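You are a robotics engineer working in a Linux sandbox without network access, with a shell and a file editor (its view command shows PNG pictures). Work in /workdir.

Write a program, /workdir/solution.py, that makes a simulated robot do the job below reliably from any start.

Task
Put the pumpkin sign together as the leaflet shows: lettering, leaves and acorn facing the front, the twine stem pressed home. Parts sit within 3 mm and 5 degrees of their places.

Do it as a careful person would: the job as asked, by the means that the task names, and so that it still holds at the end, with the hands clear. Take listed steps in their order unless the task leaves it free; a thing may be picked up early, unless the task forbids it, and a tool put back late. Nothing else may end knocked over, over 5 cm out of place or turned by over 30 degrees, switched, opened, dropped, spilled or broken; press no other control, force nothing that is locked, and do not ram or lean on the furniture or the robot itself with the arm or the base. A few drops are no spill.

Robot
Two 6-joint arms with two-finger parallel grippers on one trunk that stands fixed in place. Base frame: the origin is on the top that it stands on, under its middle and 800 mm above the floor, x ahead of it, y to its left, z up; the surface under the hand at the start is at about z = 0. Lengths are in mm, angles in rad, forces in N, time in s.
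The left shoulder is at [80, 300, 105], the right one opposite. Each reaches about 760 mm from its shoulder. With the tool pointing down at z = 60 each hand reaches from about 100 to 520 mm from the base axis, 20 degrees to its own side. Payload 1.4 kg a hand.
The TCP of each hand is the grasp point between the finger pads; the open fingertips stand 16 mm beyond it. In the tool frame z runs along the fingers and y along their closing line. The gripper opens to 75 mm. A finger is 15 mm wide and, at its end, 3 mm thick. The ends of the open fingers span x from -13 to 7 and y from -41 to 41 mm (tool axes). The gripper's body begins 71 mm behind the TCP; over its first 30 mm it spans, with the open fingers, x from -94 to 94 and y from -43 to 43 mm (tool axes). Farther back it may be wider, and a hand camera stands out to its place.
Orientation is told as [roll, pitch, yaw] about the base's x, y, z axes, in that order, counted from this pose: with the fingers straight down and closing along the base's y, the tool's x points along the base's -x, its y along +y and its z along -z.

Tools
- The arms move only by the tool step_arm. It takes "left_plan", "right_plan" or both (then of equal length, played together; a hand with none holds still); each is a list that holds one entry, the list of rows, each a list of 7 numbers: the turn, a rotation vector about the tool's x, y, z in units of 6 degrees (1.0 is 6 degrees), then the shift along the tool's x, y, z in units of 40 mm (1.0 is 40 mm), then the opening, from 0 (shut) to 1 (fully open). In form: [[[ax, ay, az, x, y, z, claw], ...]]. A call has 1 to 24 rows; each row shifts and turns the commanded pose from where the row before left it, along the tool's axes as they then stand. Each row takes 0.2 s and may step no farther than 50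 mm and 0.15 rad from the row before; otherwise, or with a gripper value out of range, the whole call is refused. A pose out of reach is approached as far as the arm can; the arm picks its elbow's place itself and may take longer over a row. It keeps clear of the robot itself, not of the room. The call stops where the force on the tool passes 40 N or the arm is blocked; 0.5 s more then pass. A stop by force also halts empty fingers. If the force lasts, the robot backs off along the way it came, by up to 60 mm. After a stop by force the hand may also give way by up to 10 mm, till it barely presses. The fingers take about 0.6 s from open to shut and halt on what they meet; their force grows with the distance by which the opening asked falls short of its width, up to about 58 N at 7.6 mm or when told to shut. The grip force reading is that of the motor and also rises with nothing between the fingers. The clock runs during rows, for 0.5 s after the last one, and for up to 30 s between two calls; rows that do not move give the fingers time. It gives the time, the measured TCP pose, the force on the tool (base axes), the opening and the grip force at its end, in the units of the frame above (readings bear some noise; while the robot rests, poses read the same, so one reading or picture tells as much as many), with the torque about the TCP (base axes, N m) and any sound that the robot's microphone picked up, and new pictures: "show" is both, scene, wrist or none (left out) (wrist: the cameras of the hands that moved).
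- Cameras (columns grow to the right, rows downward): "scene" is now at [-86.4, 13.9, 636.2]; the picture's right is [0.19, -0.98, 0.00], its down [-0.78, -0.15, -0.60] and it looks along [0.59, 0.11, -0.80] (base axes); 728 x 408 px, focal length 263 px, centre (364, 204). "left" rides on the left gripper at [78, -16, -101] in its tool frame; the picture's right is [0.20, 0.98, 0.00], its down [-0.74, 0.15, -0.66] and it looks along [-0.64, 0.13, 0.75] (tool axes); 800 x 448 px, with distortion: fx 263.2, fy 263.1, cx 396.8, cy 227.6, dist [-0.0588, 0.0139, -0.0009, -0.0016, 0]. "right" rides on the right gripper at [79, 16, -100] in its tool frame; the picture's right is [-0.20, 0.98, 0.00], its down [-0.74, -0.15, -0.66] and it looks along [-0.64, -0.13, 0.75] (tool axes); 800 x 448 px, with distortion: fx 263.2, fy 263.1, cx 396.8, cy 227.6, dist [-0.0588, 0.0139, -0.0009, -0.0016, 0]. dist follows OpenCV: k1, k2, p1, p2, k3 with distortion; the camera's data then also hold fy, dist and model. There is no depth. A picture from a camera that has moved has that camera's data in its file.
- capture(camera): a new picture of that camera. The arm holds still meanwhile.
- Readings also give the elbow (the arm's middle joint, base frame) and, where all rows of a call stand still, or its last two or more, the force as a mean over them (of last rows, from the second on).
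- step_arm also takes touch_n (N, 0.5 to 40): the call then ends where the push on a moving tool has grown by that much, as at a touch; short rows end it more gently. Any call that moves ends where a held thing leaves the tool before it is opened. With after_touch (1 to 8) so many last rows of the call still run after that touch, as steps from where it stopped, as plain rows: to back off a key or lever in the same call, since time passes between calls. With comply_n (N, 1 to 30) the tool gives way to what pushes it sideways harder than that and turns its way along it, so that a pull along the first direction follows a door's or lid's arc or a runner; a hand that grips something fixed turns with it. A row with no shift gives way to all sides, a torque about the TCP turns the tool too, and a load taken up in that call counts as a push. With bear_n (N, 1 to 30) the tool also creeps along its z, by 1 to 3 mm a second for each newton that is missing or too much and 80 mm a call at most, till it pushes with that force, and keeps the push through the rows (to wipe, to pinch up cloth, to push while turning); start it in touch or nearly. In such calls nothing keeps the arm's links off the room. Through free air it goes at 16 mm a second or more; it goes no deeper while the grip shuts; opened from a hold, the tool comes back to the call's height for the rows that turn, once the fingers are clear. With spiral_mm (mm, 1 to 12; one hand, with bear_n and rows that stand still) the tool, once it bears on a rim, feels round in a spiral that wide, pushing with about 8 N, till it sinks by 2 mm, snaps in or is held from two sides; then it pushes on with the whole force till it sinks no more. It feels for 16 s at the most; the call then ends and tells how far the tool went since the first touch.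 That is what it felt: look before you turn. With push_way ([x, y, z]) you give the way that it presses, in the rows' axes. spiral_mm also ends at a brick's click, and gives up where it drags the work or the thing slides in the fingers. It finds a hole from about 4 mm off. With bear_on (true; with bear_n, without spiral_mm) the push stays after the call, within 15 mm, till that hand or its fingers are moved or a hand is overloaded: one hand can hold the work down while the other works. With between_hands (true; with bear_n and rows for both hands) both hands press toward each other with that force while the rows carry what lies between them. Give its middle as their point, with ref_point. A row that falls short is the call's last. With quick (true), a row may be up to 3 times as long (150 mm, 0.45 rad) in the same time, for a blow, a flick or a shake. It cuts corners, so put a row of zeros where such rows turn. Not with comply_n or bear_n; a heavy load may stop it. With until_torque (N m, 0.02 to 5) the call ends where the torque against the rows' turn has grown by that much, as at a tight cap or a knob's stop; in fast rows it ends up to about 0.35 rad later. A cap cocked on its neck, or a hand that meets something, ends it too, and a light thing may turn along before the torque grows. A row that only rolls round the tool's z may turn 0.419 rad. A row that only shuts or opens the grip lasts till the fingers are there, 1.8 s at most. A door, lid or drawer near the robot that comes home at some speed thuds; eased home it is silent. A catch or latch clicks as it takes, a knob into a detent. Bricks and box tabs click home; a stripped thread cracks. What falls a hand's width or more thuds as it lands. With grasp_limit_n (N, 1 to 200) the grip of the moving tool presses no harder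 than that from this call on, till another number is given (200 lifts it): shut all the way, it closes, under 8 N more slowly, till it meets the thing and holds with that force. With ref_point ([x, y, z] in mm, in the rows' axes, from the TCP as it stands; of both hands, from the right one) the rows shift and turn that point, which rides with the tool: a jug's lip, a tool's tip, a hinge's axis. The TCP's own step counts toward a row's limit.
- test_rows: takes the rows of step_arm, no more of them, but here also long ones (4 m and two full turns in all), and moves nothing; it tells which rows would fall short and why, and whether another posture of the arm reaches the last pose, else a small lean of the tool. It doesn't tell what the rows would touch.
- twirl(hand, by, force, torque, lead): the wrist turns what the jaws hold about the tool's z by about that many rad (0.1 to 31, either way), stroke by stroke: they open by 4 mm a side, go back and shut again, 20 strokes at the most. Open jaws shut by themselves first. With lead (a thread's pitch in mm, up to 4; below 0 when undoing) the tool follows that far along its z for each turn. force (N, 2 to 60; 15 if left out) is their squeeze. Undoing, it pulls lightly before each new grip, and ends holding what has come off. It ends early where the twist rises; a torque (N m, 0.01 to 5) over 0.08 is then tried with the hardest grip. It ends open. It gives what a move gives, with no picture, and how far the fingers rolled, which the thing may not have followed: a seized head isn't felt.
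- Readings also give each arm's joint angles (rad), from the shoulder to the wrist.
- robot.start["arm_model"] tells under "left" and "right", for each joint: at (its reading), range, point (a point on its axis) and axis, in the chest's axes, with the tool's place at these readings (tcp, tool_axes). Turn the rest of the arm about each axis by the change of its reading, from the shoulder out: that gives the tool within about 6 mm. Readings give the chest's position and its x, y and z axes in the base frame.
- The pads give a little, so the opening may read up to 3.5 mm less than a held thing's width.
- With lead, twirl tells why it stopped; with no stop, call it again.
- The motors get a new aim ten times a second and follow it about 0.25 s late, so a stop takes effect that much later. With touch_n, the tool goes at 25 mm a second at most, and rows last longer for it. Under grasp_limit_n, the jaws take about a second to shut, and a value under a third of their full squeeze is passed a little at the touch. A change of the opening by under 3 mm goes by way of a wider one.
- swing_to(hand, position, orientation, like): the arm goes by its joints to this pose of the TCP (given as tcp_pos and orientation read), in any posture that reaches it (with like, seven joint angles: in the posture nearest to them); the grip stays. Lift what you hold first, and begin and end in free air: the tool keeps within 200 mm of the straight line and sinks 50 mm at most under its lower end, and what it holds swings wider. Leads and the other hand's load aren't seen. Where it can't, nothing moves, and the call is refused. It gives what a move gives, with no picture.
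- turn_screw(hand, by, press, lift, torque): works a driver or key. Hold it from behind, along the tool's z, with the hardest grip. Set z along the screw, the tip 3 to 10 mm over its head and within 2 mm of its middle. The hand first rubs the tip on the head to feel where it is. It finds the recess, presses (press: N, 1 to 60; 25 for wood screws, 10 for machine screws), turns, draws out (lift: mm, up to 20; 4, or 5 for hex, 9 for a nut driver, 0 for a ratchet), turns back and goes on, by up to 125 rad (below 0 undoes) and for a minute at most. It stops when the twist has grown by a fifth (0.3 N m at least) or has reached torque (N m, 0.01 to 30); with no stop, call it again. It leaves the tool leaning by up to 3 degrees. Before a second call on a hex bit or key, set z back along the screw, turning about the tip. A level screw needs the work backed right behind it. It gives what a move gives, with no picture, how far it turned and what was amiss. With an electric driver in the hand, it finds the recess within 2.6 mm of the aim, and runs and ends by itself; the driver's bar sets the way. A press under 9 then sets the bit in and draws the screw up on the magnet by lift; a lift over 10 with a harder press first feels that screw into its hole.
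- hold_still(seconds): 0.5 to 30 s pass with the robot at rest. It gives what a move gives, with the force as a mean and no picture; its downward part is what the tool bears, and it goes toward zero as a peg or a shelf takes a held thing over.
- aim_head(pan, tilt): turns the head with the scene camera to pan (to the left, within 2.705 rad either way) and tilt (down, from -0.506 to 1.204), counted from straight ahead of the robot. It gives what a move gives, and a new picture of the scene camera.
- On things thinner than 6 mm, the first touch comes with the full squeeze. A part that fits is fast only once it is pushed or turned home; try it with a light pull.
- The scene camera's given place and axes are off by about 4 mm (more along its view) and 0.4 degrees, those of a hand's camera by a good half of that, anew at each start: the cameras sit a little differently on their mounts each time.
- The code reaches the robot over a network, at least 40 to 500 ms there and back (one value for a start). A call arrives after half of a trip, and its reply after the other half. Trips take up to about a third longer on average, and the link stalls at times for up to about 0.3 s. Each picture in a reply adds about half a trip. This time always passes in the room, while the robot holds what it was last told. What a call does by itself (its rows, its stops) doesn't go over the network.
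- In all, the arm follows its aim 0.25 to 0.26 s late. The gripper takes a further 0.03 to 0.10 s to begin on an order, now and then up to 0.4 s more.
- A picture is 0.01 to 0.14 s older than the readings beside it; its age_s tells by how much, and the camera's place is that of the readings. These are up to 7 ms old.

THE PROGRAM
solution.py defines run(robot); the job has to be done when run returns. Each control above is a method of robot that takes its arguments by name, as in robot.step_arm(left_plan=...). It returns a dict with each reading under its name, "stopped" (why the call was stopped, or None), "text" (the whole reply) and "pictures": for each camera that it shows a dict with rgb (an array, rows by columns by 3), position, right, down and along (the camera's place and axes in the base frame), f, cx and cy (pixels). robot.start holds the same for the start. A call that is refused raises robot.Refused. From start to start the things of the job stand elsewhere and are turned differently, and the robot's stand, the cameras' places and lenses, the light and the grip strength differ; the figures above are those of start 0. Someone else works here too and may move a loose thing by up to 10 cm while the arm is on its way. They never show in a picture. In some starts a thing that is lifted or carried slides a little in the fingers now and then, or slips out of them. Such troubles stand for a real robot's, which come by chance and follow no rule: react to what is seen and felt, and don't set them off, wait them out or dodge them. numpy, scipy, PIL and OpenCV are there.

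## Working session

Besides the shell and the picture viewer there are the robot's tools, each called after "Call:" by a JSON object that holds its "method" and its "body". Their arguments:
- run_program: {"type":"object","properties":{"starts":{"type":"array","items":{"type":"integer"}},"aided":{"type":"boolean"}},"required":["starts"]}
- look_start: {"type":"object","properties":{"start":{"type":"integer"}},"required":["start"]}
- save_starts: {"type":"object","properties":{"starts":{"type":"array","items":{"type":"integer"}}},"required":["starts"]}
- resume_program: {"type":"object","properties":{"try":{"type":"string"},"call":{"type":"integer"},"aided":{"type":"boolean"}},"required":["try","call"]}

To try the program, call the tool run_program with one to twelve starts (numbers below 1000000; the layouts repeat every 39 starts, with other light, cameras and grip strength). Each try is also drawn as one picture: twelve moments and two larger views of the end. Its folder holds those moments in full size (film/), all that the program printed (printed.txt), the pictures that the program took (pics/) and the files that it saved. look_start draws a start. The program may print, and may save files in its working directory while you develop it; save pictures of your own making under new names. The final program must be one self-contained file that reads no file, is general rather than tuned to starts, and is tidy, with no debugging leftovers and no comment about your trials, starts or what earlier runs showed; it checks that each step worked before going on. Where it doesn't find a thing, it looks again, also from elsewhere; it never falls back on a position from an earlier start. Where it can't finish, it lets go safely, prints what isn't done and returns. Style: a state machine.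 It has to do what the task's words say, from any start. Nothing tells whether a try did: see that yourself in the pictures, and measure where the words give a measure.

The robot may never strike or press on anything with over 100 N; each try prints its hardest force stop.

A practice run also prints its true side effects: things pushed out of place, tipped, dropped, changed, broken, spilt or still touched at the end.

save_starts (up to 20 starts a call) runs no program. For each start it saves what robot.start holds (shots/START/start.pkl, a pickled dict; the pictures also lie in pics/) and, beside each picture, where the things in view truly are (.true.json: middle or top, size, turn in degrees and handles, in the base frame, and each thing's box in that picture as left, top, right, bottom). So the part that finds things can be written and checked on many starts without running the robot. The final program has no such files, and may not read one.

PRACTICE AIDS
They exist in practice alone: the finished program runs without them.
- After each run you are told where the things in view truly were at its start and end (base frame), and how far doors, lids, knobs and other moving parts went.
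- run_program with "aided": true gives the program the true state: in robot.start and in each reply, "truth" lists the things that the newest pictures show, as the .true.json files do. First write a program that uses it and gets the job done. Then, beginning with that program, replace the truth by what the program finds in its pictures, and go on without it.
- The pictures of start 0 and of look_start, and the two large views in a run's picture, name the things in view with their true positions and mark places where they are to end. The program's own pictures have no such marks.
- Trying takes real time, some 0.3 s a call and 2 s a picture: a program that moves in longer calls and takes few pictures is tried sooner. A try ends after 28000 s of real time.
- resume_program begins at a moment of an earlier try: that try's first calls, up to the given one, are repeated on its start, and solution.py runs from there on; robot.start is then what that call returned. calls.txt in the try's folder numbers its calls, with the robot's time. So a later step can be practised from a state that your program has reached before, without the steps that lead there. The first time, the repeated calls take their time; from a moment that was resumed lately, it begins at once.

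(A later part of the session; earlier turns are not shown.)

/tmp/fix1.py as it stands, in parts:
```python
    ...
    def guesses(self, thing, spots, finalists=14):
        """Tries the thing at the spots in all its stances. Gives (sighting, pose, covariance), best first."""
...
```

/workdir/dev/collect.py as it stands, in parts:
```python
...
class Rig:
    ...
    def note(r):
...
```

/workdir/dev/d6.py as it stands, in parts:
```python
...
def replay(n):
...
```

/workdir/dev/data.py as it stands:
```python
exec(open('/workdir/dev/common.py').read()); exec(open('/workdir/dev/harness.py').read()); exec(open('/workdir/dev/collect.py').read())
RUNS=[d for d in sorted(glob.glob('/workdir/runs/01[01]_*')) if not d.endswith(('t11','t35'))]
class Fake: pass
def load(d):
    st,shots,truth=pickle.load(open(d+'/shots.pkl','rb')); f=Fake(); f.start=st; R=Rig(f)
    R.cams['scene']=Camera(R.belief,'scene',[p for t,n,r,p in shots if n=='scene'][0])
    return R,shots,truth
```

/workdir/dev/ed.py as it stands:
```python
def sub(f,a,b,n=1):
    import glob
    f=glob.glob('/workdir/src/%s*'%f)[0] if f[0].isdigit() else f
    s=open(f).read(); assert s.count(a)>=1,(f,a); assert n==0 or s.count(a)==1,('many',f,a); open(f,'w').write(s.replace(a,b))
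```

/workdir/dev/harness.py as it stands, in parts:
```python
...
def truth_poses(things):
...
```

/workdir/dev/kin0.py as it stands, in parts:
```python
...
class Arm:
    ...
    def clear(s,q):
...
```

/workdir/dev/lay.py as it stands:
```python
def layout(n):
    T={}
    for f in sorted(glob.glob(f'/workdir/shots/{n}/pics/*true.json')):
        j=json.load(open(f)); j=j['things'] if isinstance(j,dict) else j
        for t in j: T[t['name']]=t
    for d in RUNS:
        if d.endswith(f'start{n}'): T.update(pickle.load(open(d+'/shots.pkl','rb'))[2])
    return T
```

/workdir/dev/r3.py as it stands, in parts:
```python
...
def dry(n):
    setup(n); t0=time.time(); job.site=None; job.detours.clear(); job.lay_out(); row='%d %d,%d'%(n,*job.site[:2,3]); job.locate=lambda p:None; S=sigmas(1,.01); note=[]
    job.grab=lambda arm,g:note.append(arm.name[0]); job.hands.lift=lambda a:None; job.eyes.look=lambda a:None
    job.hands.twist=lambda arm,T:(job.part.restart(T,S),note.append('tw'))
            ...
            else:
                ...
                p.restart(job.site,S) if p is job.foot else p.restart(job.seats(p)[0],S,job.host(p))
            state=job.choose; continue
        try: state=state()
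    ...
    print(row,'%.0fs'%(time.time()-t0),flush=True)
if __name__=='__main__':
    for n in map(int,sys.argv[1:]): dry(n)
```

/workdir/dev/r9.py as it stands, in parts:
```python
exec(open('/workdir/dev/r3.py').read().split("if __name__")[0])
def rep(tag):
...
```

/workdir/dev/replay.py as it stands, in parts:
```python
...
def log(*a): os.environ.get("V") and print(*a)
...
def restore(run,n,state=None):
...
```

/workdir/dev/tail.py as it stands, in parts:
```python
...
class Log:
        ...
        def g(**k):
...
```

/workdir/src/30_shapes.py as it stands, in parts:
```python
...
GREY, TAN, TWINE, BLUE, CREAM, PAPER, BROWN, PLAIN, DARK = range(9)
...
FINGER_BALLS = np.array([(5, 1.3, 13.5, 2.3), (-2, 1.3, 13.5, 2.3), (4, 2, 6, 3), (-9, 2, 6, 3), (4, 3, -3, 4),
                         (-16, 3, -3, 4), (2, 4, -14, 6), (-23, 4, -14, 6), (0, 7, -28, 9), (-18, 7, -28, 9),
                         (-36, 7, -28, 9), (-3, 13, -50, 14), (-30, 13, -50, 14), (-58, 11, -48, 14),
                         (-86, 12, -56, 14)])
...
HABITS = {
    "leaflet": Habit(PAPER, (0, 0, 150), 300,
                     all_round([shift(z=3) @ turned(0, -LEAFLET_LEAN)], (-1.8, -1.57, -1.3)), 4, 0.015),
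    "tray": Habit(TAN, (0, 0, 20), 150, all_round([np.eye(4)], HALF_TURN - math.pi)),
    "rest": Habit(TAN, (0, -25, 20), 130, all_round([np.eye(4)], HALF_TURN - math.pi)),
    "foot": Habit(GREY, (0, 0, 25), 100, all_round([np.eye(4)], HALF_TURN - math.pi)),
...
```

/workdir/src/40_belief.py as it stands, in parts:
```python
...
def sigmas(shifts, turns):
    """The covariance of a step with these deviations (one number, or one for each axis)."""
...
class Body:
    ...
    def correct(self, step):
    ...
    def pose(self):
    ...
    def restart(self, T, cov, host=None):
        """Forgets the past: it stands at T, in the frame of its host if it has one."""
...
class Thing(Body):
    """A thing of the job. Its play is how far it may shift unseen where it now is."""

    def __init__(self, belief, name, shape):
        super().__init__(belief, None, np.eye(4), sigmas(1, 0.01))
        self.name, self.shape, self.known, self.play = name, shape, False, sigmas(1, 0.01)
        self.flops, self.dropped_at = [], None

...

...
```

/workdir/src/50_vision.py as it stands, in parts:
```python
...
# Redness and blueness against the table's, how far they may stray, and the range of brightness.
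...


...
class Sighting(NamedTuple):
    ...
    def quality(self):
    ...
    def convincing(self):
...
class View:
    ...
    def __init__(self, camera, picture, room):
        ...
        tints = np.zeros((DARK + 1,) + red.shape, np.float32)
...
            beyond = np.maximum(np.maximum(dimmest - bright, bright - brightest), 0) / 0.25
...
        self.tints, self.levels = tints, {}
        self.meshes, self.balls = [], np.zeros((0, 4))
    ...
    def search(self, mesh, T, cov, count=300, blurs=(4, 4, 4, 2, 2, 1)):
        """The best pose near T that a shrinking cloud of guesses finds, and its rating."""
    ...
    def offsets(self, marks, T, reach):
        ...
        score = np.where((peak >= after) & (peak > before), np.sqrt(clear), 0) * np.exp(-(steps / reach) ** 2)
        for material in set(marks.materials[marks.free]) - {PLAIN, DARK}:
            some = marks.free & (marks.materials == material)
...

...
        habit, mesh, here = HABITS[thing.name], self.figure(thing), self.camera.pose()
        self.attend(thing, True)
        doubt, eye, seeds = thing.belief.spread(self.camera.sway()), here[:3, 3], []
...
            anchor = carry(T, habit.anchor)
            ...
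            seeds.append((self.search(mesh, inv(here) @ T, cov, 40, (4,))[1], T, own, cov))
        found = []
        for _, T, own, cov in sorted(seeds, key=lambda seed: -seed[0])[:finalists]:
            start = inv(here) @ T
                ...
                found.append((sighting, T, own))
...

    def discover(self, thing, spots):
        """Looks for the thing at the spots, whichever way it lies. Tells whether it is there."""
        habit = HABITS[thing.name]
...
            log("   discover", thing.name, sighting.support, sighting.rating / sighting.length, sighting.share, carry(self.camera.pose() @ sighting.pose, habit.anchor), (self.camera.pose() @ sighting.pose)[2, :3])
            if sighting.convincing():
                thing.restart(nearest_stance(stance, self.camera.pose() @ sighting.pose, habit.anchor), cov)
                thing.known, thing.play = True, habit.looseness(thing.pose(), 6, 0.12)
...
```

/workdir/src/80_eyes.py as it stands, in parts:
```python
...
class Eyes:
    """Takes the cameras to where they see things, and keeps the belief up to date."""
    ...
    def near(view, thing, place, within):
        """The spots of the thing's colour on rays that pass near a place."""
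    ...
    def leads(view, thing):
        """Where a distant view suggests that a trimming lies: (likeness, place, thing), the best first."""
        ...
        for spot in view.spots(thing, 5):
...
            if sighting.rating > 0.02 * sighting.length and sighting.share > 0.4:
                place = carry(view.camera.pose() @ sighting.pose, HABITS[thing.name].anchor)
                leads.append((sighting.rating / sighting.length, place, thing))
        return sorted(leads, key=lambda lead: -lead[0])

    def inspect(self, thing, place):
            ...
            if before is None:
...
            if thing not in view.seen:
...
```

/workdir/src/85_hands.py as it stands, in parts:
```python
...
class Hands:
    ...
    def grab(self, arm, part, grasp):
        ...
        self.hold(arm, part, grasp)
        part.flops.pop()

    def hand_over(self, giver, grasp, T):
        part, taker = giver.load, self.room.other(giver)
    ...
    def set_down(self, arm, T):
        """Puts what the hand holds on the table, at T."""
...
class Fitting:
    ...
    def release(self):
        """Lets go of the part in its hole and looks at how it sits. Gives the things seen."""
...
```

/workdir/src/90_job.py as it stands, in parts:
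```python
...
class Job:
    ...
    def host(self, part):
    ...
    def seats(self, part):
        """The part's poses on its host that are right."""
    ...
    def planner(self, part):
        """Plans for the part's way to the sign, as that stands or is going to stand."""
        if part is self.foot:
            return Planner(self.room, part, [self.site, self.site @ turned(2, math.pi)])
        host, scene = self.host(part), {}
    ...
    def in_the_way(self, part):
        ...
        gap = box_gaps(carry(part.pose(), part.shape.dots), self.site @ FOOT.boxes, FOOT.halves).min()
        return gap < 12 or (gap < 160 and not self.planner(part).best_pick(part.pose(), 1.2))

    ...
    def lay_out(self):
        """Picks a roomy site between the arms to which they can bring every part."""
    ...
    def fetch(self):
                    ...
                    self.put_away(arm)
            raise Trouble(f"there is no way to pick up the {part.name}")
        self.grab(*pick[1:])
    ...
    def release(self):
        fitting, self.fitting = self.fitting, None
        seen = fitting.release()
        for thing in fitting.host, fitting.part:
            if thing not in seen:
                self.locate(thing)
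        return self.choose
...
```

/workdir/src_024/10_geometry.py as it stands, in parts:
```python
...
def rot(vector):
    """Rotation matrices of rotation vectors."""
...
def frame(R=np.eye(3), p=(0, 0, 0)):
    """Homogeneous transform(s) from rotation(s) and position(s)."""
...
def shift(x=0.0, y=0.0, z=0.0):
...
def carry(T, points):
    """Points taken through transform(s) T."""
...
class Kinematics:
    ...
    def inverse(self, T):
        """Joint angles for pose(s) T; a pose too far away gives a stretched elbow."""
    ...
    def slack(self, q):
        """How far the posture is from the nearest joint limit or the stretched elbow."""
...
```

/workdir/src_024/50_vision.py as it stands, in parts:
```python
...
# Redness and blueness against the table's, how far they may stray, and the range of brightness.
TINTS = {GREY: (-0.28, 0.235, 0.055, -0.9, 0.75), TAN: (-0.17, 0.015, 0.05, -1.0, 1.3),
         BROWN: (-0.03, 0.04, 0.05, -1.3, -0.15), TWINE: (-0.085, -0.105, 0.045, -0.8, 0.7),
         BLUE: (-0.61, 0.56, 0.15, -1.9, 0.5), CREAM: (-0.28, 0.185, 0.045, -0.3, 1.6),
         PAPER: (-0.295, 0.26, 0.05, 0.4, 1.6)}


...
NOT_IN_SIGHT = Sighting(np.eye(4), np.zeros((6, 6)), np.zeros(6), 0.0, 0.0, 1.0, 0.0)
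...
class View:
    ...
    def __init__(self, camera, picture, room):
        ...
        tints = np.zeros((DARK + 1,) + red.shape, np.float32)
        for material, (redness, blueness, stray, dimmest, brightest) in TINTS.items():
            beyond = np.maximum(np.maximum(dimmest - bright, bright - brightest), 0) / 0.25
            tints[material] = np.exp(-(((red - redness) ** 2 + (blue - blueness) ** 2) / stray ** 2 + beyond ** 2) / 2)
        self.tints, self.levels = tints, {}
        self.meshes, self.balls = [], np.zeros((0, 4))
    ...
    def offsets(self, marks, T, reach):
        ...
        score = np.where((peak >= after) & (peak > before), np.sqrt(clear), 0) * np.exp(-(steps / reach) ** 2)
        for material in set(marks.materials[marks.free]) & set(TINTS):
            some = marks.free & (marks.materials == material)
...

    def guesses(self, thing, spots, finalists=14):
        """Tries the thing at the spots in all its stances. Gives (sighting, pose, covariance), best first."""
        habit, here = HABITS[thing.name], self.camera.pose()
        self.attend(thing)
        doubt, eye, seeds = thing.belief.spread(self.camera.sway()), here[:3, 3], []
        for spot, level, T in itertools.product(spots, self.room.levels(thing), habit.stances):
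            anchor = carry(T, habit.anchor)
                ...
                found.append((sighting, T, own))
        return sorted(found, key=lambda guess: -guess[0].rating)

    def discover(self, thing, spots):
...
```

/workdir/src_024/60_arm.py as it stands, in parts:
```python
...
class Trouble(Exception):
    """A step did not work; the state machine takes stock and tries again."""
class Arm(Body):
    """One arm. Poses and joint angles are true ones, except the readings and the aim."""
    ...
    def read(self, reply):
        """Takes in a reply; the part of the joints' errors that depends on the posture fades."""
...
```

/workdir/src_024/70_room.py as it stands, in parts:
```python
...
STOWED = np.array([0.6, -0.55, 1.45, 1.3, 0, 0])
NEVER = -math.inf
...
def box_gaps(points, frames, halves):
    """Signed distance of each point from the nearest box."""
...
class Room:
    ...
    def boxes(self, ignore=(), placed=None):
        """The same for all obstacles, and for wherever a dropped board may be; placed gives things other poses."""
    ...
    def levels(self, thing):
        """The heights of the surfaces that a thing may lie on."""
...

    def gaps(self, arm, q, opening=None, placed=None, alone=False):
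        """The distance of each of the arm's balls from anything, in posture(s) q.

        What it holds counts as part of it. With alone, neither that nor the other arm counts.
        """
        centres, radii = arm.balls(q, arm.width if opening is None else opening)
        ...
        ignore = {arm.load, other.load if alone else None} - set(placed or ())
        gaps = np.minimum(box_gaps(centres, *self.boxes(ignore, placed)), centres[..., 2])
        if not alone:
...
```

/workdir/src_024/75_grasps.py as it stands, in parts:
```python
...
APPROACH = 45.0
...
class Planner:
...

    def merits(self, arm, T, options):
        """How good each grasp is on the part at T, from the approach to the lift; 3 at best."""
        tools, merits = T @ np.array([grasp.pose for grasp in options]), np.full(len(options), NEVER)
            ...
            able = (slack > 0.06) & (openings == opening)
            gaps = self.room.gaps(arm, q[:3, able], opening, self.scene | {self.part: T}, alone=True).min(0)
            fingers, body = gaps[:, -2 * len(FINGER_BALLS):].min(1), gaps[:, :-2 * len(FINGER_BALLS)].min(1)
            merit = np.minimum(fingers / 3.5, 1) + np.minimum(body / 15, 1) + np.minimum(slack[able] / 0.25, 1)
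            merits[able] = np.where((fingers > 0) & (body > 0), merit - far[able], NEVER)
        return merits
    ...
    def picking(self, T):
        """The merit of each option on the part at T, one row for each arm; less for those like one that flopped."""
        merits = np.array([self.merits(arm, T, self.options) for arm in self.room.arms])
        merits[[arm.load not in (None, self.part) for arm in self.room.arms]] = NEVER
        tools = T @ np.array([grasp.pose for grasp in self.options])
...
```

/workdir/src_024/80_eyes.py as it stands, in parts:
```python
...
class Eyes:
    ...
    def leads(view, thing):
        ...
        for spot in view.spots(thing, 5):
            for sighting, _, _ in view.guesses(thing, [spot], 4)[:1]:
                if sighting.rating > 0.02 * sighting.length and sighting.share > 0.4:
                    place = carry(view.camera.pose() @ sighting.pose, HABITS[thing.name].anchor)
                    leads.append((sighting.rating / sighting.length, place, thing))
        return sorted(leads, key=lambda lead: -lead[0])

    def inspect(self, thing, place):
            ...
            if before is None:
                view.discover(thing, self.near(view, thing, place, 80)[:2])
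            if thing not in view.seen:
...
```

```bash
cd /workdir && grep -n "TINTS" src/*.py && cat > /tmp/fix3.py <<'EOF'
exec(open('dev/ed.py').read())
sub('50','''TINTS = {GREY: (-0.28, 0.235, 0.055, -0.9, 0.75), TAN: (-0.17, 0.015, 0.05, -1.0, 1.3),
         BROWN: (-0.03, 0.04, 0.05, -1.3, -0.15), TWINE: (-0.085, -0.105, 0.045, -0.8, 0.7),
         BLUE: (-0.61, 0.56, 0.15, -1.9, 0.5), CREAM: (-0.28, 0.185, 0.045, -0.3, 1.6),
         PAPER: (-0.295, 0.26, 0.05, 0.4, 1.6)}
''','''# Cream comes twice, as it looks browner in the shade.
TINTS = [(GREY, -0.28, 0.235, 0.055, -0.9, 0.75), (TAN, -0.17, 0.015, 0.05, -1.0, 1.3),
         (BROWN, -0.03, 0.04, 0.05, -1.3, -0.15), (TWINE, -0.085, -0.105, 0.045, -0.8, 0.7),
         (BLUE, -0.61, 0.56, 0.15, -1.9, 0.5), (PAPER, -0.295, 0.26, 0.05, 0.4, 1.6),
         (CREAM, -0.28, 0.185, 0.045, -0.3, 1.6), (CREAM, -0.2, 0.135, 0.035, -0.3, 0.6)]
''')
sub('50','''        for material, (redness, blueness, stray, dimmest, brightest) in TINTS.items():
            beyond = np.maximum(np.maximum(dimmest - bright, bright - brightest), 0) / 0.25
            tints[material] = np.exp(-(((red - redness) ** 2 + (blue - blueness) ** 2) / stray ** 2 + beyond ** 2) / 2)
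''','''        for material, redness, blueness, stray, dimmest, brightest in TINTS:
            beyond = np.maximum(np.maximum(dimmest - bright, bright - brightest), 0) / 0.25
            unlike = ((red - redness) ** 2 + (blue - blueness) ** 2) / stray ** 2 + beyond ** 2
            tints[material] = np.maximum(tints[material], np.exp(-unlike / 2))
''')
sub('50','set(marks.materials[marks.free]) & set(TINTS)','set(marks.materials[marks.free]) - {PLAIN, DARK}')
sub('50','''    def guesses(self, thing, spots, finalists=14):
        """Tries the thing at the spots in all its stances. Gives (sighting, pose, covariance), best first."""
''','''    def guess(self, thing, spot, finalists=12):
        """Tries the thing at a spot in all its stances. Gives the best (sighting, stance, covariance)."""
''')
sub('50','for spot, level, T in itertools.product(spots, self.room.levels(thing), habit.stances):','for level, T in itertools.product(self.room.levels(thing), habit.stances):')
sub('50','''        found = []
        for _, T, own, cov in sorted(seeds''','''        found = []
        for _, T, own, cov in sorted(seeds''')
sub('50','''        return sorted(found, key=lambda guess: -guess[0].rating)
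''','''        return max(found, key=lambda guess: guess[0].rating, default=(NOT_IN_SIGHT, None, None))
''')
sub('50','''        habit = HABITS[thing.name]
        for sighting, stance, cov in self.guesses(thing, spots)[:1]:
            log("   discover", thing.name, sighting.support, sighting.rating / sighting.length, sighting.share, carry(self.camera.pose() @ sighting.pose, habit.anchor), (self.camera.pose() @ sighting.pose)[2, :3])
            if sighting.convincing():
''','''        habit = HABITS[thing.name]
        for sighting, stance, cov in sorted((self.guess(thing, spot) for spot in spots), key=lambda each: -each[0].rating)[:1]:
            log("   discover", thing.name, sighting.support, sighting.rating / sighting.length, sighting.share, carry(self.camera.pose() @ sighting.pose, habit.anchor), (self.camera.pose() @ sighting.pose)[2, :3])
            if sighting.convincing():
''')
sub('80','''            for sighting, _, _ in view.guesses(thing, [spot], 4)[:1]:
                if sighting.rating > 0.02 * sighting.length and sighting.share > 0.4:
                    place = carry(view.camera.pose() @ sighting.pose, HABITS[thing.name].anchor)
                    leads.append((sighting.rating / sighting.length, place, thing))
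''','''            sighting = view.guess(thing, spot, 4)[0]
            if sighting.rating > 0.02 * sighting.length and sighting.share > 0.4:
                place = carry(view.camera.pose() @ sighting.pose, HABITS[thing.name].anchor)
                leads.append((sighting.rating / sighting.length, place, thing))
''')
sub('80','view.discover(thing, self.near(view, thing, place, 80)[:2])','view.discover(thing, [place, *self.near(view, thing, place, 80)[:2]])')
EOF
python /tmp/fix3.py; cat > /tmp/t7.py <<'EOF'
exec(open('/workdir/dev/replay.py').read())
P=(419.57,-405.27,32.5)
for run,n,p in [('025_start127',17,(353.09,91.42,24.43))]+[('025_start150',n,P) for n in (14,15,33,34,53,54)]:
    job,view,rgb=restore(run,n); t=job.things['acorn spray']; t.known=False; p=np.array(p)
    sp=Eyes.near(view,t,p,80); print(run,n,'spots',sp[:4].tolist())
    for spot in [p,*sp[:2]]:
        t0=time.time(); s=view.guess(t,spot)[0]
        print('  ','%.2f %.2f %.2f r%.0f %s %s'%(s.support,s.quality(),s.share,s.rating,carry(view.camera.pose()@s.pose,HABITS[t.name].anchor).round(),(view.camera.pose()@s.pose)[2,:3].round(2)),round(time.time()-t0))
EOF
python /tmp/t7.py
```

```text
src/50_vision.py:8:TINTS = {GREY: (-0.28, 0.235, 0.055, -0.9, 0.75), TAN: (-0.17, 0.015, 0.05, -1.0, 1.3),
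src/50_vision.py:132:        for material, (redness, blueness, stray, dimmest, brightest) in TINTS.items():
src/50_vision.py:220:        for material in set(marks.materials[marks.free]) & set(TINTS):
025_start127 17 spots [[344, 96, 42], [456, 144, 42]]
   0.82 1.20 1.00 r187 [354.  93.  25.] [-0.64  0.71  0.29] 4
   0.81 1.19 1.00 r184 [354.  93.  25.] [-0.64  0.71  0.29] 4
   0.62 0.70 0.94 r31 [450. 150.  37.] [-0.67 -0.72  0.19] 3
025_start150 14 spots [[428, -392, 42]]
   0.47 0.50 0.99 r20 [ 421. -399.   36.] [-0.5   0.14  0.86] 7
   0.69 0.80 1.00 r67 [ 420. -397.   44.] [ 0.6  -0.02  0.8 ] 6
025_start150 15 spots [[452, -300, 42], [420, -392, 42], [536, -304, 42]]
   0.88 1.13 1.00 r141 [ 419. -398.   44.] [ 0.6  -0.03  0.8 ] 4
   0.43 0.46 0.98 r11 [ 452. -308.   36.] [ 0.16 -0.87  0.47] 4
   0.85 1.10 1.00 r139 [ 419. -398.   44.] [ 0.6  -0.03  0.8 ] 5
025_start150 33 spots [[424, -396, 42]]
   0.53 0.65 0.98 r90 [ 425. -403.   30.] [0.9  0.24 0.37] 6
   0.75 0.98 1.00 r129 [ 419. -399.   44.] [ 0.6  -0.03  0.8 ] 6
025_start150 34 spots [[416, -396, 42]]
   0.85 1.12 0.99 r157 [ 419. -398.   44.] [ 0.6  -0.03  0.8 ] 4
   0.86 1.12 0.99 r153 [ 419. -398.   44.] [ 0.6  -0.03  0.8 ] 6
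025_start150 53 spots [[424, -396, 42]]
   0.73 0.96 1.00 r134 [ 418. -399.   45.] [ 0.6  -0.03  0.8 ] 7
   0.74 0.97 1.00 r134 [ 418. -399.   45.] [ 0.6  -0.03  0.8 ] 7
025_start150 54 spots [[412, -400, 42]]
   0.71 0.78 1.00 r42 [ 419. -398.   44.] [ 0.6  -0.03  0.8 ] 4
   0.47 0.53 0.95 r30 [ 422. -389.   29.] [ 0.84 -0.35  0.41] 6
```

```bash
cd /workdir && cat > /tmp/fix4.py <<'EOF'
exec(open('dev/ed.py').read())
sub('75','np.where((fingers > 0) & (body > 0), merit','np.where((fingers > -2) & (body > 0), merit')
sub('75','''"""How good each grasp is on the part at T, from the approach to the lift; 3 at best."""''','''"""How good each grasp is on the part at T, from the approach to the lift; 3 at best. The fingers may graze."""''')
sub('90','''        if part is self.foot:
            self.hands.set_down(arm, planner.goals''','''        self.detours.clear()
        if part is self.foot:
            self.hands.set_down(arm, planner.goals''')
sub('90','''        fitting, self.fitting = self.fitting, None
        for arm in self.arms:
            arm.adrift = True
''','''        fitting, self.fitting = self.fitting, None
        self.detours.clear()
        for arm in self.arms:
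            arm.adrift = True
''')
EOF
python /tmp/fix4.py; cat > dev/r4.py <<'EOF'
# perturbed dry runs: r4.py seed layouts...
exec(open('/workdir/dev/r3.py').read().split("if __name__")[0])
seed=int(sys.argv[1]); rng=np.random.default_rng(seed); _setup=setup
def setup(n):
    P=_setup(n)
    for a in job.arms:
        a.offsets=np.zeros(6); a.correct(rng.normal(size=6)*Arm.OFFSETS*.8)
    for k,t in TH.items():
        s=(1.5,1.5,1,.015,.015,.03) if k in('acorn spray',) else (1,1,.3,.003,.003,.01)
        t.local=frame(p=rng.normal(size=3)*s[:3])@t.local@frame(rot(rng.normal(size=3)*s[3:]))
    R.random=np.random.default_rng(rng.integers(1e6))
_dry=dry
import re
src=open('/workdir/dev/r3.py').read(); src=src[src.index('def dry'):src.index('if __name__')].replace("            state=job.choose; continue","                job.detours.clear()\n            state=job.choose; continue"); exec(src)
for n in map(int,sys.argv[2:]): dry(n)
EOF
(python dev/r4.py 1 $(seq 0 38) > /tmp/r4_1.txt 2>&1 &) ; python dev/r4.py 2 $(seq 0 38) > /tmp/r4_2.txt 2>&1; sleep 20; paste -d'\n' /tmp/r4_1.txt /tmp/r4_2.txt
```

```text
0 170,0 | fo r3.0 | bo l3.0 | st r2.9 | ac r1.4> | le r2.0 14s
0 180,0 | fo r3.0 | bo l3.0 | st r2.9 | ac r1.3> | le r1.6 13s
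1 180,0 | fo l3.0 | bo r2.9 | st r2.9 | ac r1.7> | twist | le r2.8 3s
1 180,0 | fo l3.0 | bo r2.9 | st r2.9 | ac r1.7> | twist | le r2.8 3s
2 210,0 | Dac l(242 200) | fo r3.0 | bo r2.7 | st r1.7> | Dac l(368 -20) | ac r1.7> | le r1.9 17s
2 210,0 | Dac l(242 185) | Dac l(185 158) | fo r3.0 | bo r2.7 | st r1.7> | ac l1.3> | le r2.0 26s
3 140,0 | fo r3.0 | bo r2.8 | st r2.6 | ac r1.3> | le r2.4 13s
3 140,0 | fo r3.0 | bo r2.8 | st r2.6 | ac r1.3> | le r2.4 14s
4 240,0 | Dac l(178 211) | Dac l(180 193) | Dac r(208 293) | fo l2.9 | bo r2.3 | st r2.9 | ac l1.9 | twist | le r2.9 30s
4 240,0 | Dac r(160 -161) | Dac l(161 145) | Dac r(178 -175) | fo l2.9 | bo r2.3 | st r2.9 | Dac l(408 54) | ac l1.7> | le r1.8 40s
5 170,0 | Dac r(200 177) | Dac l(205 198) | fo r3.0 | Dac l(366 -60) | bo r2.7 | st r2.6 | Dac l(378 -167) | ac r2.3 | le r2.0 32s
5 170,0 | Dac r(199 184) | fo r3.0 | bo r2.7 | st r2.4 | Dac l(365 -23) | ac r1.8> | le r2.2 13s
6 140,0 | fo r3.0 | bo r3.0 NONE there is no way to pick up the stem 31s
6 140,0 | fo r3.0 | bo r3.0 | Dac r(299 -103) | st r1.4> | ac r1.8> | twist | le r2.7 10s
7 210,0 | fo r3.0 | bo r3.0 | st r2.9 | Dac r(395 -172) | ac r1.4> | twist | le r2.9 7s
7 210,0 | fo r3.0 | bo r3.0 | st r3.0 | Dac r(406 -163) | ac r1.4> | twist | le r2.9 8s
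8 230,0 | twist | fo l3.0 | bo r2.6 | Dst r(343 18) | st r2.7 | Dac r(428 30) | ac l2.4 | le r2.6 7s
8 230,0 | twist | fo l3.0 | bo r2.6 | Dst r(391 40) | st l2.7 | Dac r(425 82) | ac l2.4 | le r2.6 8s
9 130,0 | fo r3.0 | bo r3.0 | st r2.7 | Dac r(348 -166) | ac l2.4 | twist | le r2.7 5s
9 130,0 | fo r3.0 | bo r3.0 | st r2.8 | ac r1.6> | twist | le r2.3 2s
10 150,60 | Dac l(408 206) | fo l3.0 | bo r1.4 | st l3.0 | ac l1.9 | le r3.0 9s
10 150,60 | Dac l(440 176) | fo l3.0 | bo r1.7 | st l3.0 | ac l1.9 | le r3.0 8s
11 160,0 | fo l3.0 | bo r2.6 | st r2.9 | Dac r(374 -133) | ac r2.4 | twist | le r2.6 5s
11 170,0 | fo l3.0 | bo r2.6 | st r2.9 | Dac r(375 -72) | ac r1.7 | twist | le r2.6 7s
12 230,10 | fo l3.0 | bo r2.5 | st r2.9 | ac r1.8> | le r2.9 2s
12 240,10 | fo l3.0 | bo r2.5 | st r2.9 | ac r1.8> | le r2.8 2s
13 170,0 | Dac r(203 -190) | fo l3.0 | bo l3.0 | st r2.5 | ac r1.4> | twist | le r1.8 20s
13 170,0 | Dac r(174 -192) | fo l3.0 | bo l3.0 | st r2.6 | ac r1.5> | twist | le r2.1 16s
14 190,0 | Dac r(386 -152) | fo r3.0 | bo l3.0 | st r2.9 | ac r2.3 | le r2.0 7s
14 190,0 | Dac r(386 -171) | fo r3.0 | bo l3.0 | st r2.9 | ac r2.1 | le r2.1 6s
15 220,20 | Dac r(395 -118) | fo l3.0 | bo r2.5 NONE there is no way to pick up the stem 8s
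15 220,20 | Dac r(373 -126) | fo l3.0 | bo r2.4 NONE there is no way to pick up the stem 9s
16 190,0 | fo r3.0 | bo l3.0 | st r3.0 | Dac r(320 -210) | ac r1.4> | twist | le r2.5 8s
16 190,0 | fo r3.0 | bo l3.0 | st r3.0 | Dac r(356 -246) | ac r1.5> | twist | le r2.5 8s
17 190,0 | fo r3.0 | bo l3.0 | st r3.0 | Dac r(274 -275) | ac l2.4 | twist | le r2.8 7s
17 190,0 | fo r3.0 | bo r3.0 | st r3.0 | Dac r(402 -207) | ac l2.1 | twist | le r2.9 7s
18 240,0 | fo l3.0 | bo r2.3 | st r2.9 | ac r1.3> | le r2.9 14s
18 240,0 | fo l3.0 | bo r2.3 | st r2.9 | ac r1.3> | le r2.8 12s
19 130,100 | Dac l(340 258) | fo l2.8 | bo r1.4 | st r2.9 | ac l1.4> | le r3.0 28s
19 130,100 | Dac l(347 204) | Dac l(362 276) | fo l2.8 | bo r1.4 | st r2.9 | ac l1.6> | le r3.0 25s
20 130,0 | fo l3.0 | bo l0.7 | st l3.0 | Dac r(347 289) | ac l2.9 | le r2.9 10s
20 130,0 | fo l3.0 | bo l0.5 | st l3.0 | Dac r(257 306) | ac l2.8 | le r2.9 11s
21 190,100 | Dac l(400 297) | fo l3.0 | bo l1.5> | st l2.5 | ac l1.5> | le r3.0 25s
21 190,90 | Dac l(422 282) | fo l3.0 | bo l1.4> | st l1.9 | ac l1.6> | le r3.0 22s
22 160,40 | Dac l(386 150) | fo l3.0 | bo l0.9> | Dst l(294 285) | st l2.6 | ac l1.8> | le r3.0 18s
22 160,40 | Dac l(372 145) | fo l3.0 | bo l0.9> | Dst l(238 239) | st l2.4 | ac l1.2> | le r3.0 28s
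23 130,-40 | fo r3.0 | bo r3.0 | st r2.8 | ac l1.9 | twist | le r2.5 2s
23 130,-50 | fo r3.0 | bo r3.0 | st r2.8 | ac l1.6 | twist | le r2.2 2s
24 370,-20 | fo l2.8 | bo r3.0 | st r1.9> | ac l2.2 | twist | le r2.4 3s
24 370,-30 | fo l2.8 | bo r3.0 | st r1.9> | ac l2.3 | twist | le r2.5 3s
25 190,0 | fo r3.0 | bo r3.0 NONE there is no way to pick up the stem 3s
25 190,0 | fo r3.0 | bo r3.0 | Dst r(367 -137) | st l2.3 | Dac r(378 -171) | ac r1.3> | twist | le r2.7 10s
26 240,0 | Dst r(403 83) | fo l3.0 | bo r2.3 | st l2.6 | Dac r(389 9) | ac r2.1> | le r2.4 8s
26 240,0 | Dst r(365 72) | fo l3.0 | bo r2.3 | st l2.8 | ac r1.3> | le r2.4 12s
27 170,0 | Dac r(159 348) | fo l3.0 | bo l0.7> | st l3.0 | ac l1.9 | le r2.9 20s
27 130,0 | Dac r(159 352) | fo l3.0 | bo l0.8 | st l3.0 | ac l2.1 | le r2.9 19s
28 130,-50 | fo r3.0 | bo r3.0 | st r3.0 | Dac r(381 130) | ac l2.9 | twist | le r2.3 4s
28 130,-50 | fo r3.0 | bo r3.0 | st r3.0 | Dac r(345 -146) | ac l1.7 | twist | le r2.3 7s
29 130,10 | fo l3.0 | bo l2.2 | st r2.2 | ac r1.6> | le r2.7 2s
29 130,30 | fo l3.0 | bo l2.3 | st r2.3 | Dac r(403 56) | ac r2.0 | le r2.8 5s
30 140,40 | Dac l(221 245) | Dac l(168 -158) | fo l3.0 | Dac l(409 100) | bo r1.7 | st l1.7> | ac l1.2> | le r3.0 48s
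30 140,0 | Dac l(204 174) | fo l3.0 | bo l2.2 | st l1.7> | ac r1.3> | le r2.9 17s
31 210,0 | Dac r(172 -198) | fo r3.0 | bo l2.3 | st r2.9 | ac r1.4> | le r2.9 14s
31 210,0 | Dac r(181 -251) | fo r2.9 | bo l2.3 | st r2.9 | ac r1.5> | le r2.9 15s
32 220,0 | fo l3.0 | bo r2.5 | Dst r(378 13) | st r2.7 | Dac r(186 185) | ac l1.3> | twist | le r2.6 11s
32 250,-20 | fo l3.0 | bo l2.5 | Dst r(213 200) | st l2.8 | Dac r(164 176) | ac l1.5 | twist | le r1.9 12s
33 160,0 | fo l3.0 | bo l3.0 | st r2.9 | Dac r(358 -58) | ac l2.5 | twist | le r2.0 4s
33 160,0 | fo l3.0 | bo l3.0 | st r2.9 | Dac r(375 -79) | ac l2.8 | twist | le r2.4 4s
34 180,0 | fo r3.0 | bo r2.8 | st r2.5 | Dac r(338 -97) | ac l1.7> | twist | le r2.6 7s
34 170,0 | fo r3.0 | bo r2.7 | st r2.4 | Dac r(351 -141) | ac l2.5 | le r1.6 2s
35 170,0 | fo l3.0 | bo l2.2 | st r2.9 | Dac r(383 74) | ac l2.9 | le r2.9 4s
35 170,0 | fo l3.0 | bo r2.0 | st r2.9 | Dac r(384 82) | ac l2.9 | le r2.9 3s
36 130,0 | fo l3.0 | bo l1.5> | st l3.0 | Dac r(412 265) | ac l2.9 | le r2.9 10s
36 130,0 | fo l3.0 | bo l1.3> | st l3.0 | Dac r(370 275) | ac l2.9 | le r2.9 11s

37 190,70 | Dac l(402 277) | fo l3.0 | bo l1.5> | st l1.9> | ac l1.6> | le r3.0 24s

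38 180,20 | Dac l(373 236) | fo l3.0 | bo l1.3 | st l3.0 | ac l2.9 | le r2.9 8s
```

```bash
cd /workdir && cat > /tmp/t8.py <<'EOF'
sys_argv=None
import sys; sys.argv=['x','1']
exec(open('/workdir/dev/r4.py').read())
def why(job,part):
    T=part.pose(); mover=Planner(job.room,part,[T]); m=mover.picking(T)
    print('pickable',[(int((r>NEVER).sum()),round(r.max(),2)) for r in m])
    opts=mover.options; arm=job.arms[1]
    tools=T@np.array([g.pose for g in opts])
    q = arm.kinematics.inverse(np.array([tools, tools @ shift(z=-APPROACH / 2), tools @ shift(z=-APPROACH), shift(z=27) @ tools]))
    sl=arm.kinematics.slack(q); slack=np.min(sl+np.c_[[0,.03,.06,.02]],0)
    op=np.array([g.opening for g in opts]); F=np.full(len(opts),-99.);B=F.copy()
    for o in set(op):
        a=op==o; gaps=job.room.gaps(arm,q[:3,a],o,{part:T},alone=True).min(0)
        F[a]=gaps[:,-2*len(FINGER_BALLS):].min(1); B[a]=gaps[:,:-2*len(FINGER_BALLS)].min(1)
    sc=np.minimum(np.minimum(F/3.5,B/15),(slack-.06)/.19)
    for k in np.argsort(-sc)[:4]: print(' ',arm.name,k,opts[k].width,'slack',slack[k].round(2),'F',F[k].round(1),'B',B[k].round(1),'z',tools[k,:3,2])
for n in 6,15,15,25,25:
    setup(n); st=TH['stem']; d=carry(st.pose(),st.shape.dots)
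    print(n,st.pose()[:3,3],st.pose()[:3,2],{k:round(float(box_gaps(d,t.pose()@t.shape.boxes,t.shape.halves).min())) for k,t in TH.items() if t is not st},'leaflet' in truth_poses(layout(n).values()))
    why(job,st)
EOF
python /tmp/t8.py; for r in 023_start132 022_start93 024_start142 023_start123; do grep -h "pick\|detour\|TROUBLE" runs/$r/log.txt | cut -c1-110; echo; done
```

```text
6 [ 400.942 -236.726   11.696] [-0.666 -0.743 -0.062] {'tray': 8, 'foot': 145, 'rest': 192, 'board': 224, 'leaf spray': 162, 'acorn spray': -3, 'leaflet': 15} True
pickable [(0, np.float64(-inf)), (0, np.float64(-inf))]
  right 1594 21 slack 0.7 F -4.3 B 2.4 z [ 0.455  0.153 -0.877]
  right 425 20 slack 0.84 F -4.9 B 23.8 z [ 0.276  0.315 -0.908]
  right 1578 21 slack 0.56 F -5.1 B 19.2 z [ 0.096  0.475 -0.875]
  right 178 20 slack -0.2 F -5.3 B -23.4 z [-0.304  0.046 -0.952]
15 [ 510.807 -206.906   11.643] [-0.994  0.084 -0.064] {'tray': 31, 'foot': 219, 'rest': 328, 'board': 366, 'leaf spray': 185, 'acorn spray': 186, 'leaflet': -12} False
pickable [(0, np.float64(-inf)), (1, np.float64(0.84))]
  right 1578 21 slack 1.03 F -1.5 B 11.1 z [ 0.438  0.204 -0.876]
  right 1577 21 slack 0.83 F -2.0 B -5.7 z [ 0.683  0.145 -0.716]
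  right 1585 21 slack 0.93 F -0.7 B -9.0 z [ 0.668 -0.057 -0.742]
  right 1593 21 slack 1.01 F -3.3 B -11.8 z [ 0.649 -0.259 -0.715]
15 [ 510.792 -206.29    11.633] [-0.994  0.086 -0.064] {'tray': 31, 'foot': 217, 'rest': 328, 'board': 365, 'leaf spray': 185, 'acorn spray': 186, 'leaflet': -13} False
pickable [(0, np.float64(-inf)), (1, np.float64(0.64))]
  right 1578 21 slack 1.02 F -1.8 B 9.5 z [ 0.44   0.219 -0.871]
  right 1585 21 slack 0.92 F -1.6 B -8.4 z [ 0.669 -0.045 -0.742]
  right 1577 21 slack 0.82 F -2.4 B -5.3 z [ 0.685  0.157 -0.712]
  right 1593 21 slack 1.03 F -4.2 B -10.6 z [ 0.65  -0.247 -0.719]
25 [ 478.025 -333.502   11.48 ] [-0.977  0.206 -0.058] {'tray': 22, 'foot': 117, 'rest': 259, 'board': 297, 'leaf spray': 178, 'acorn spray': 57, 'leaflet': -30} False
pickable [(0, np.float64(-inf)), (1, np.float64(0.83))]
  right 1578 21 slack 1.01 F -1.4 B 10.6 z [ 0.455  0.148 -0.878]
  right 1577 21 slack 0.69 F -2.0 B -4.7 z [ 0.692  0.059 -0.72 ]
  right 1585 21 slack 0.73 F -2.8 B -1.9 z [ 0.651 -0.14  -0.746]
  right 1593 21 slack 0.78 F -5.3 B 3.2 z [ 0.608 -0.338 -0.719]
25 [ 476.79  -332.903   11.643] [-0.976  0.207 -0.067] {'tray': 21, 'foot': 115, 'rest': 256, 'board': 299, 'leaf spray': 178, 'acorn spray': 56, 'leaflet': -30} False
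pickable [(0, np.float64(-inf)), (1, np.float64(0.9))]
  right 1578 21 slack 1.02 F -1.6 B 12.5 z [ 0.462  0.146 -0.875]
  right 1585 21 slack 0.71 F -1.7 B -2.8 z [ 0.657 -0.142 -0.74 ]
  right 1577 21 slack 0.68 F -2.1 B -5.6 z [ 0.698  0.057 -0.714]
  right 1593 21 slack 0.77 F -4.2 B 2.5 z [ 0.613 -0.339 -0.713]
  39 103 detour ('right', 6, array([ 409.52, -115.4 ,    7.96]))
  79 166 pick (np.float64(3.0), 'left', 29.5)
 122 229 pick (np.float64(2.3962336413376173), 'right', 18)
 210 346 pick (np.float64(1.1083217469423297), 'right', 6)
 213 350 detour ('right', 6, array([339.82,  11.16,  11.25]))
 250 403 pick (np.float64(2.642147765844186), 'left', 20)
 331 519 pick (np.float64(1.5155109664102266), 'left', 5)
 411 628 pick (np.float64(2.206854004485363), 'right', 5)
 449 680 TROUBLE the leaf spray is not to be seen in the hand

  68 154 TROUBLE not to be seen: stem
 116 247 TROUBLE not to be seen: stem
 170 347 TROUBLE not to be seen: stem
 210 416 TROUBLE not to be seen: stem
 270 529 TROUBLE not to be seen: stem
 341 662 TROUBLE not to be seen: stem
 403 783 TROUBLE not to be seen: stem
 453 885 TROUBLE not to be seen: stem
 511 992 TROUBLE not to be seen: stem
 573 1124 TROUBLE not to be seen: stem

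  42 113 pick (np.float64(3.0), 'right', 29.5)
  77 166 pick (np.float64(3.0), 'right', 18)
 172 286 pick (np.float64(1.6866088815990523), 'right', 21)
 290 441 pick None
 293 446 detour ('right', 5, array([ 380.63, -156.44,    8.2 ]))
 330 501 pick (np.float64(2.017243879427552), 'left', 5)
 352 540 TROUBLE the left hand does not get to the acorn spray
 361 556 pick (np.float64(1.52066910080943), 'left', 5)
 448 676 pick None
 451 679 detour ('right', 5, array([ 248.59, -367.55,   25.21]))
 482 719 pick (np.float64(2.6733633068954354), 'right', 5)

  70 249 pick (np.float64(3.0), 'right', 29.5)
 114 319 pick (np.float64(3.0), 'right', 18)
 209 464 pick None
 212 469 detour None
 215 474 detour None
 218 485 detour None
 221 491 detour ('right', 15, array([ 276.37, -124.04,    9.47]))
 258 553 pick (np.float64(1.6866088815990523), 'right', 21)
 276 582 TROUBLE the right arm was stopped: stopped in row 12 (right hand): the held thing left the tool; the 
 289 607 pick (np.float64(1.6599999999999995), 'right', 21)
 404 790 pick (np.float64(1.765), 'right', 5)
 527 985 pick None
 530 990 detour ('right', 5, array([ 232.03, -381.34,   25.68]))
 557 1038 pick (np.float64(2.5942365904105342), 'right', 5)
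```

```bash
cd /workdir && cat > /tmp/fix5.py <<'EOF'
exec(open('dev/ed.py').read())
sub('70','''    def gaps(self, arm, q, opening=None, placed=None, alone=False):
        """The distance of each of the arm's balls from anything, in posture(s) q.

        What it holds counts as part of it. With alone, neither that nor the other arm counts.
        """''','''    def gaps(self, arm, q, opening=None, placed=None, alone=False, graze=0.0):
        """The distance of each of the arm's balls from anything, in posture(s) q; things shrink by graze.

        What it holds counts as part of it. With alone, neither that nor the other arm counts.
        """''')
sub('70','np.minimum(box_gaps(centres, *self.boxes(ignore, placed)), centres[..., 2])','np.minimum(box_gaps(centres, *self.boxes(ignore, placed)) + graze, centres[..., 2])')
sub('75','''    def merits(self, arm, T, options):
        """How good each grasp is on the part at T, from the approach to the lift; 3 at best. The fingers may graze."""''','''    def merits(self, arm, T, options, graze=0.0):
        """How good each grasp is on the part at T, from the approach to the lift; 3 at best."""''')
sub('75','self.scene | {self.part: T}, alone=True).min(0)','self.scene | {self.part: T}, True, graze).min(0)')
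sub('75','''        merits = np.array([self.merits(arm, T, self.options) for arm in self.room.arms])
''','''        graze = self.part.graze if np.allclose(T, self.part.pose()) else 0.0
        merits = np.array([self.merits(arm, T, self.options, graze) for arm in self.room.arms])
''')
sub('40','''    """A thing of the job. Its play is how far it may shift unseen where it now is."""
''','''    """A thing of the job.

    Its play is how far it may shift unseen where it now is, its flops are the grasps that have failed on it,
    and graze is how far the fingers may brush other things to get at it.
    """
''')
sub('40','self.flops, self.dropped_at = [], None','self.flops, self.graze, self.dropped_at = [], 0.0, None')
sub('85','''        part.flops.pop()
''','''        part.flops.pop()
        part.graze = 0.0
''')
sub('90','''            raise Trouble(f"there is no way to pick up the {part.name}")''','''            part.graze = min(part.graze + 2, 8)
            raise Trouble(f"there is no way to pick up the {part.name}")''')
sub('90','''        self.detours.clear()
        if part is self.foot:
            self.hands.set_down(arm, planner.goals''','''        if part is self.foot:
            self.hands.set_down(arm, planner.goals''')
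sub('90','''        seen = fitting.release()
''','''        self.detours.clear()
        seen = fitting.release()
''')
sub('90','best_pick(part.pose(), 1.2))','best_pick(part.pose(), 1.2 - 0.3 * self.detours[part]))')
EOF
python /tmp/fix5.py; cat > dev/r5.py <<'EOF'
# perturbed dry runs from surveyed scenes: r5.py seed layouts...
exec(open('/workdir/dev/replay.py').read())
rng=np.random.default_rng(int(sys.argv[1])); S=sigmas(1,.01)
def scene(n):
    fs=[f for f in sorted(glob.glob('/workdir/runs/02[2-9]_*/ck*_lay_out.bin')) if int(re.search(r'start(\d+)',f)[1])%39==n]
    if not fs: return None
    u=pickle.Unpickler(io.BytesIO(zlib.decompress(open(fs[rng.integers(len(fs))],'rb').read()))); u.persistent_load=lambda k:None if k=='robot' else globals()[k]
    job=u.load()[0]; job.room.random=np.random.default_rng(rng.integers(1e6))
    for a in job.arms:
        a.angles=STOWED*(a.side,1,1,1,1,1); a.correct(rng.normal(size=6)*Arm.OFFSETS*.8-a.offsets)
    for k,t in job.things.items():
        t.graze=0.0
        s=np.array((1,1,.7,.01,.01,.02) if k=='acorn spray' else (.7,.7,.2,.002,.002,.005))
        t.local=frame(p=rng.normal(size=3)*s[:3])@t.local@frame(rot(rng.normal(size=3)*s[3:]))
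    return job
def dry(job,row,state,prep=None):
    t0=time.time(); job.locate=lambda p:None; note=[]; troubles=0
    def grab(arm,g): note.append(arm.name[0]); job.part.graze=0.0; job.picked=arm,g
    job.grab=grab; job.hands.lift=lambda a:None; job.eyes.look=lambda a:None
    job.hands.twist=lambda arm,T:(job.part.restart(T,S),note.append('tw'))
    for _ in range(120):
        name=state.__name__
        if name=='review': break
        if name=='deliver':
            p=job.part
            if job.stopover is not None: p.restart(job.stopover,S); row+=' | D%s %s(%d %d)'%(p.name[:2],note[-1],*job.stopover[:2,3]); job.stopover=None
            else:
                PL=job.planner(p); arm,g=job.picked; m=(PL.best_pick(p.pose()) or [-9])[0]; row+=' | %s %s%.1f%s'%(p.name[:2],arm.name[0],m,'' if PL.placing(arm,[g]).max()>1 else '>')
                p.restart(job.site,S) if p is job.foot else (p.restart(job.seats(p)[0],S,job.host(p)),job.detours.clear())
            state=job.choose; continue
        try: state=state()
        except Trouble as e:
            row+=' | NONE '+job.part.name[:2]; troubles+=1; job.detours.clear(); state=job.choose
            if troubles>5: row+=' FAIL'; break
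        if note[-1:]==['tw']: row+=' | tw'; note.clear()
    print(row,'%.0fs'%(time.time()-t0),flush=True)
if __name__=='__main__':
    for n in map(int,sys.argv[2:]):
        job=scene(n)
        if job: job.lay_out(); dry(job,'%d %d,%d'%(n,*job.site[:2,3]),job.choose)
EOF
(timeout 550 python dev/r5.py 1 $(seq 0 19) > /tmp/r5_1.txt 2>&1 &) ; timeout 550 python dev/r5.py 1 $(seq 20 35) 6 6 15 25 > /tmp/r5_2.txt 2>&1; sleep 15; cat /tmp/r5_1.txt /tmp/r5_2.txt
```

```text
0 170,0 | fo r3.0 | bo l3.0 | st r2.9 | ac r1.4> | le r2.1 11s
1 180,0 | fo l3.0 | bo r2.9 | st r2.9 | ac r1.6> | tw | le r2.7 2s
2 180,0 | Dac l(238 166) | fo r3.0 | bo r2.7 | st r1.7> | Dac l(402 -17) | ac r1.8> | le r2.1 15s
3 140,0 | fo r3.0 | bo r2.8 | st r2.3 | ac r1.3> | le r2.4 11s
4 240,0 | Dac l(204 224) | fo r2.8 | bo r2.3 | st r2.9 | Dac l(390 -48) | ac l1.5> | le r1.8 17s
5 170,0 | Dac r(386 5) | fo r3.0 | bo r2.7 | st r2.6 | Dac l(375 -146) | ac r2.3 | le r2.0 10s
6 140,0 | fo r3.0 | bo r3.0 | Dac r(293 -231) | st r1.7> | ac r2.0 | tw | le r2.8 9s
7 210,0 | fo r3.0 | bo r3.0 | st r2.9 | Dac r(424 -212) | ac r1.4> | tw | le r2.9 7s
8 220,0 | fo l3.0 | bo r2.6 | st r1.7> | Dac r(411 71) | ac l2.0 | tw | le r2.6 6s
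9 130,0 | fo r3.0 | bo r3.0 | st r2.5 | Dac r(316 -184) | ac l2.3 | tw | le r2.8 6s
10 150,60 | Dac l(364 193) | fo l3.0 | bo r1.7 | st r2.9 | ac l2.3 | le r3.0 4s
11 170,0 | fo r3.0 | bo r2.6 | st r3.0 | Dac l(388 44) | ac r2.6 | tw | le r2.5 8s
12 230,10 | fo l3.0 | bo r2.5 | st r2.9 | ac r1.8> | le r2.9 2s
13 170,0 | Dac r(315 -86) | fo l3.0 | bo l3.0 | st r2.7 | ac r1.5> | tw | le r1.4 17s
14 190,0 | Dac r(379 -138) | fo r3.0 | bo l3.0 | st r2.9 | ac r1.6 | le r2.1 7s
15 320,0 | Dst r(157 -157) | fo l3.0 | bo r2.4 | st r2.8 | Dac r(160 -11) | ac l2.3 | le r2.1 10s
16 190,0 | fo r3.0 | bo l3.0 | st r3.0 | Dac r(372 -196) | ac r1.1> | tw | le r2.8 10s
17 190,0 | fo r3.0 | bo l3.0 | st r3.0 | Dac r(425 -99) | ac l2.3 | tw | le r2.8 4s
18 240,0 | fo l3.0 | bo l2.6 | st r2.9 | ac r1.4> | le r2.8 13s
19 130,100 | Dac l(349 205) | fo l2.7 | bo r1.4 | st r2.9 | ac l1.3> | le r3.0 20s
20 130,40 | fo l3.0 | bo l1.5 | st l3.0 | Dac r(317 265) | ac l2.8 | le r3.0 4s
21 190,90 | Dac l(427 242) | fo l3.0 | bo l1.5> | st l1.9> | ac l1.7> | le r3.0 9s
22 160,40 | Dac l(379 146) | fo l3.0 | bo l0.9> | st l1.6> | ac l1.7> | le r3.0 9s
23 130,-50 | fo r3.0 | bo r3.0 | st r2.8 | ac l1.8 | tw | le r2.5 2s
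24 360,-40 | fo l2.8 | bo r3.0 | st r1.7> | ac l2.4 | tw | le r2.5 3s
25 190,0 | fo r3.0 | bo r3.0 | st r1.7> | Dac r(352 -170) | ac r1.4> | tw | le r2.5 7s
26 240,0 | Dst l(359 57) | fo l3.0 | bo r2.3 | st l2.3 | Dac r(375 -63) | ac r1.6> | le r2.2 12s
27 170,0 | Dac r(415 317) | fo l3.0 | bo l1.1> | st l2.9 | ac l2.9 | le r2.9 10s
28 130,-50 | fo r3.0 | bo r3.0 | st r2.9 | Dac r(381 -168) | ac l2.1 | tw | le r2.4 5s
29 130,10 | fo l3.0 | bo l2.3 | st l1.9> | Dac r(406 54) | ac r2.2 | le r2.9 6s
30 140,0 | Dac l(204 190) | fo l3.0 | bo l2.1 | st l1.7> | ac r1.3> | le r2.9 23s
31 200,0 | Dac r(189 -228) | fo r3.0 | bo r2.1 | st r2.9 | ac r1.6> | le r2.9 8s
32 220,0 | fo l3.0 | bo l2.7 | st r1.6> | Dac r(393 -62) | ac r1.5> | tw | le r2.6 12s
33 160,0 | fo r3.0 | bo l3.0 | st r3.0 | ac r2.5 | tw | le r2.2 2s
34 170,0 | fo r3.0 | bo r2.8 | st r2.6 | Dac r(353 -84) | ac l2.1 | le r1.6 8s
35 170,0 | fo l3.0 | bo l2.2 | st r2.9 | Dac r(419 16) | ac l2.8 | le r2.9 4s
6 140,0 | fo r3.0 | bo r3.0 | Dac r(323 -194) | st r1.7> | ac r1.8 | tw | le r2.8 8s
6 140,0 | fo r3.0 | bo r3.0 | Dac r(282 -127) | st r1.7> | ac r1.8> | tw | le r2.8 22s
15 220,20 | Dac l(421 -28) | fo l3.0 | bo r2.4 | Dst r(351 24) | st l2.7 | ac l2.6 | le r2.4 7s
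25 190,0 | fo r3.0 | bo r3.0 | st r1.7> | Dac r(372 -169) | ac r1.4> | tw | le r2.4 8s
```

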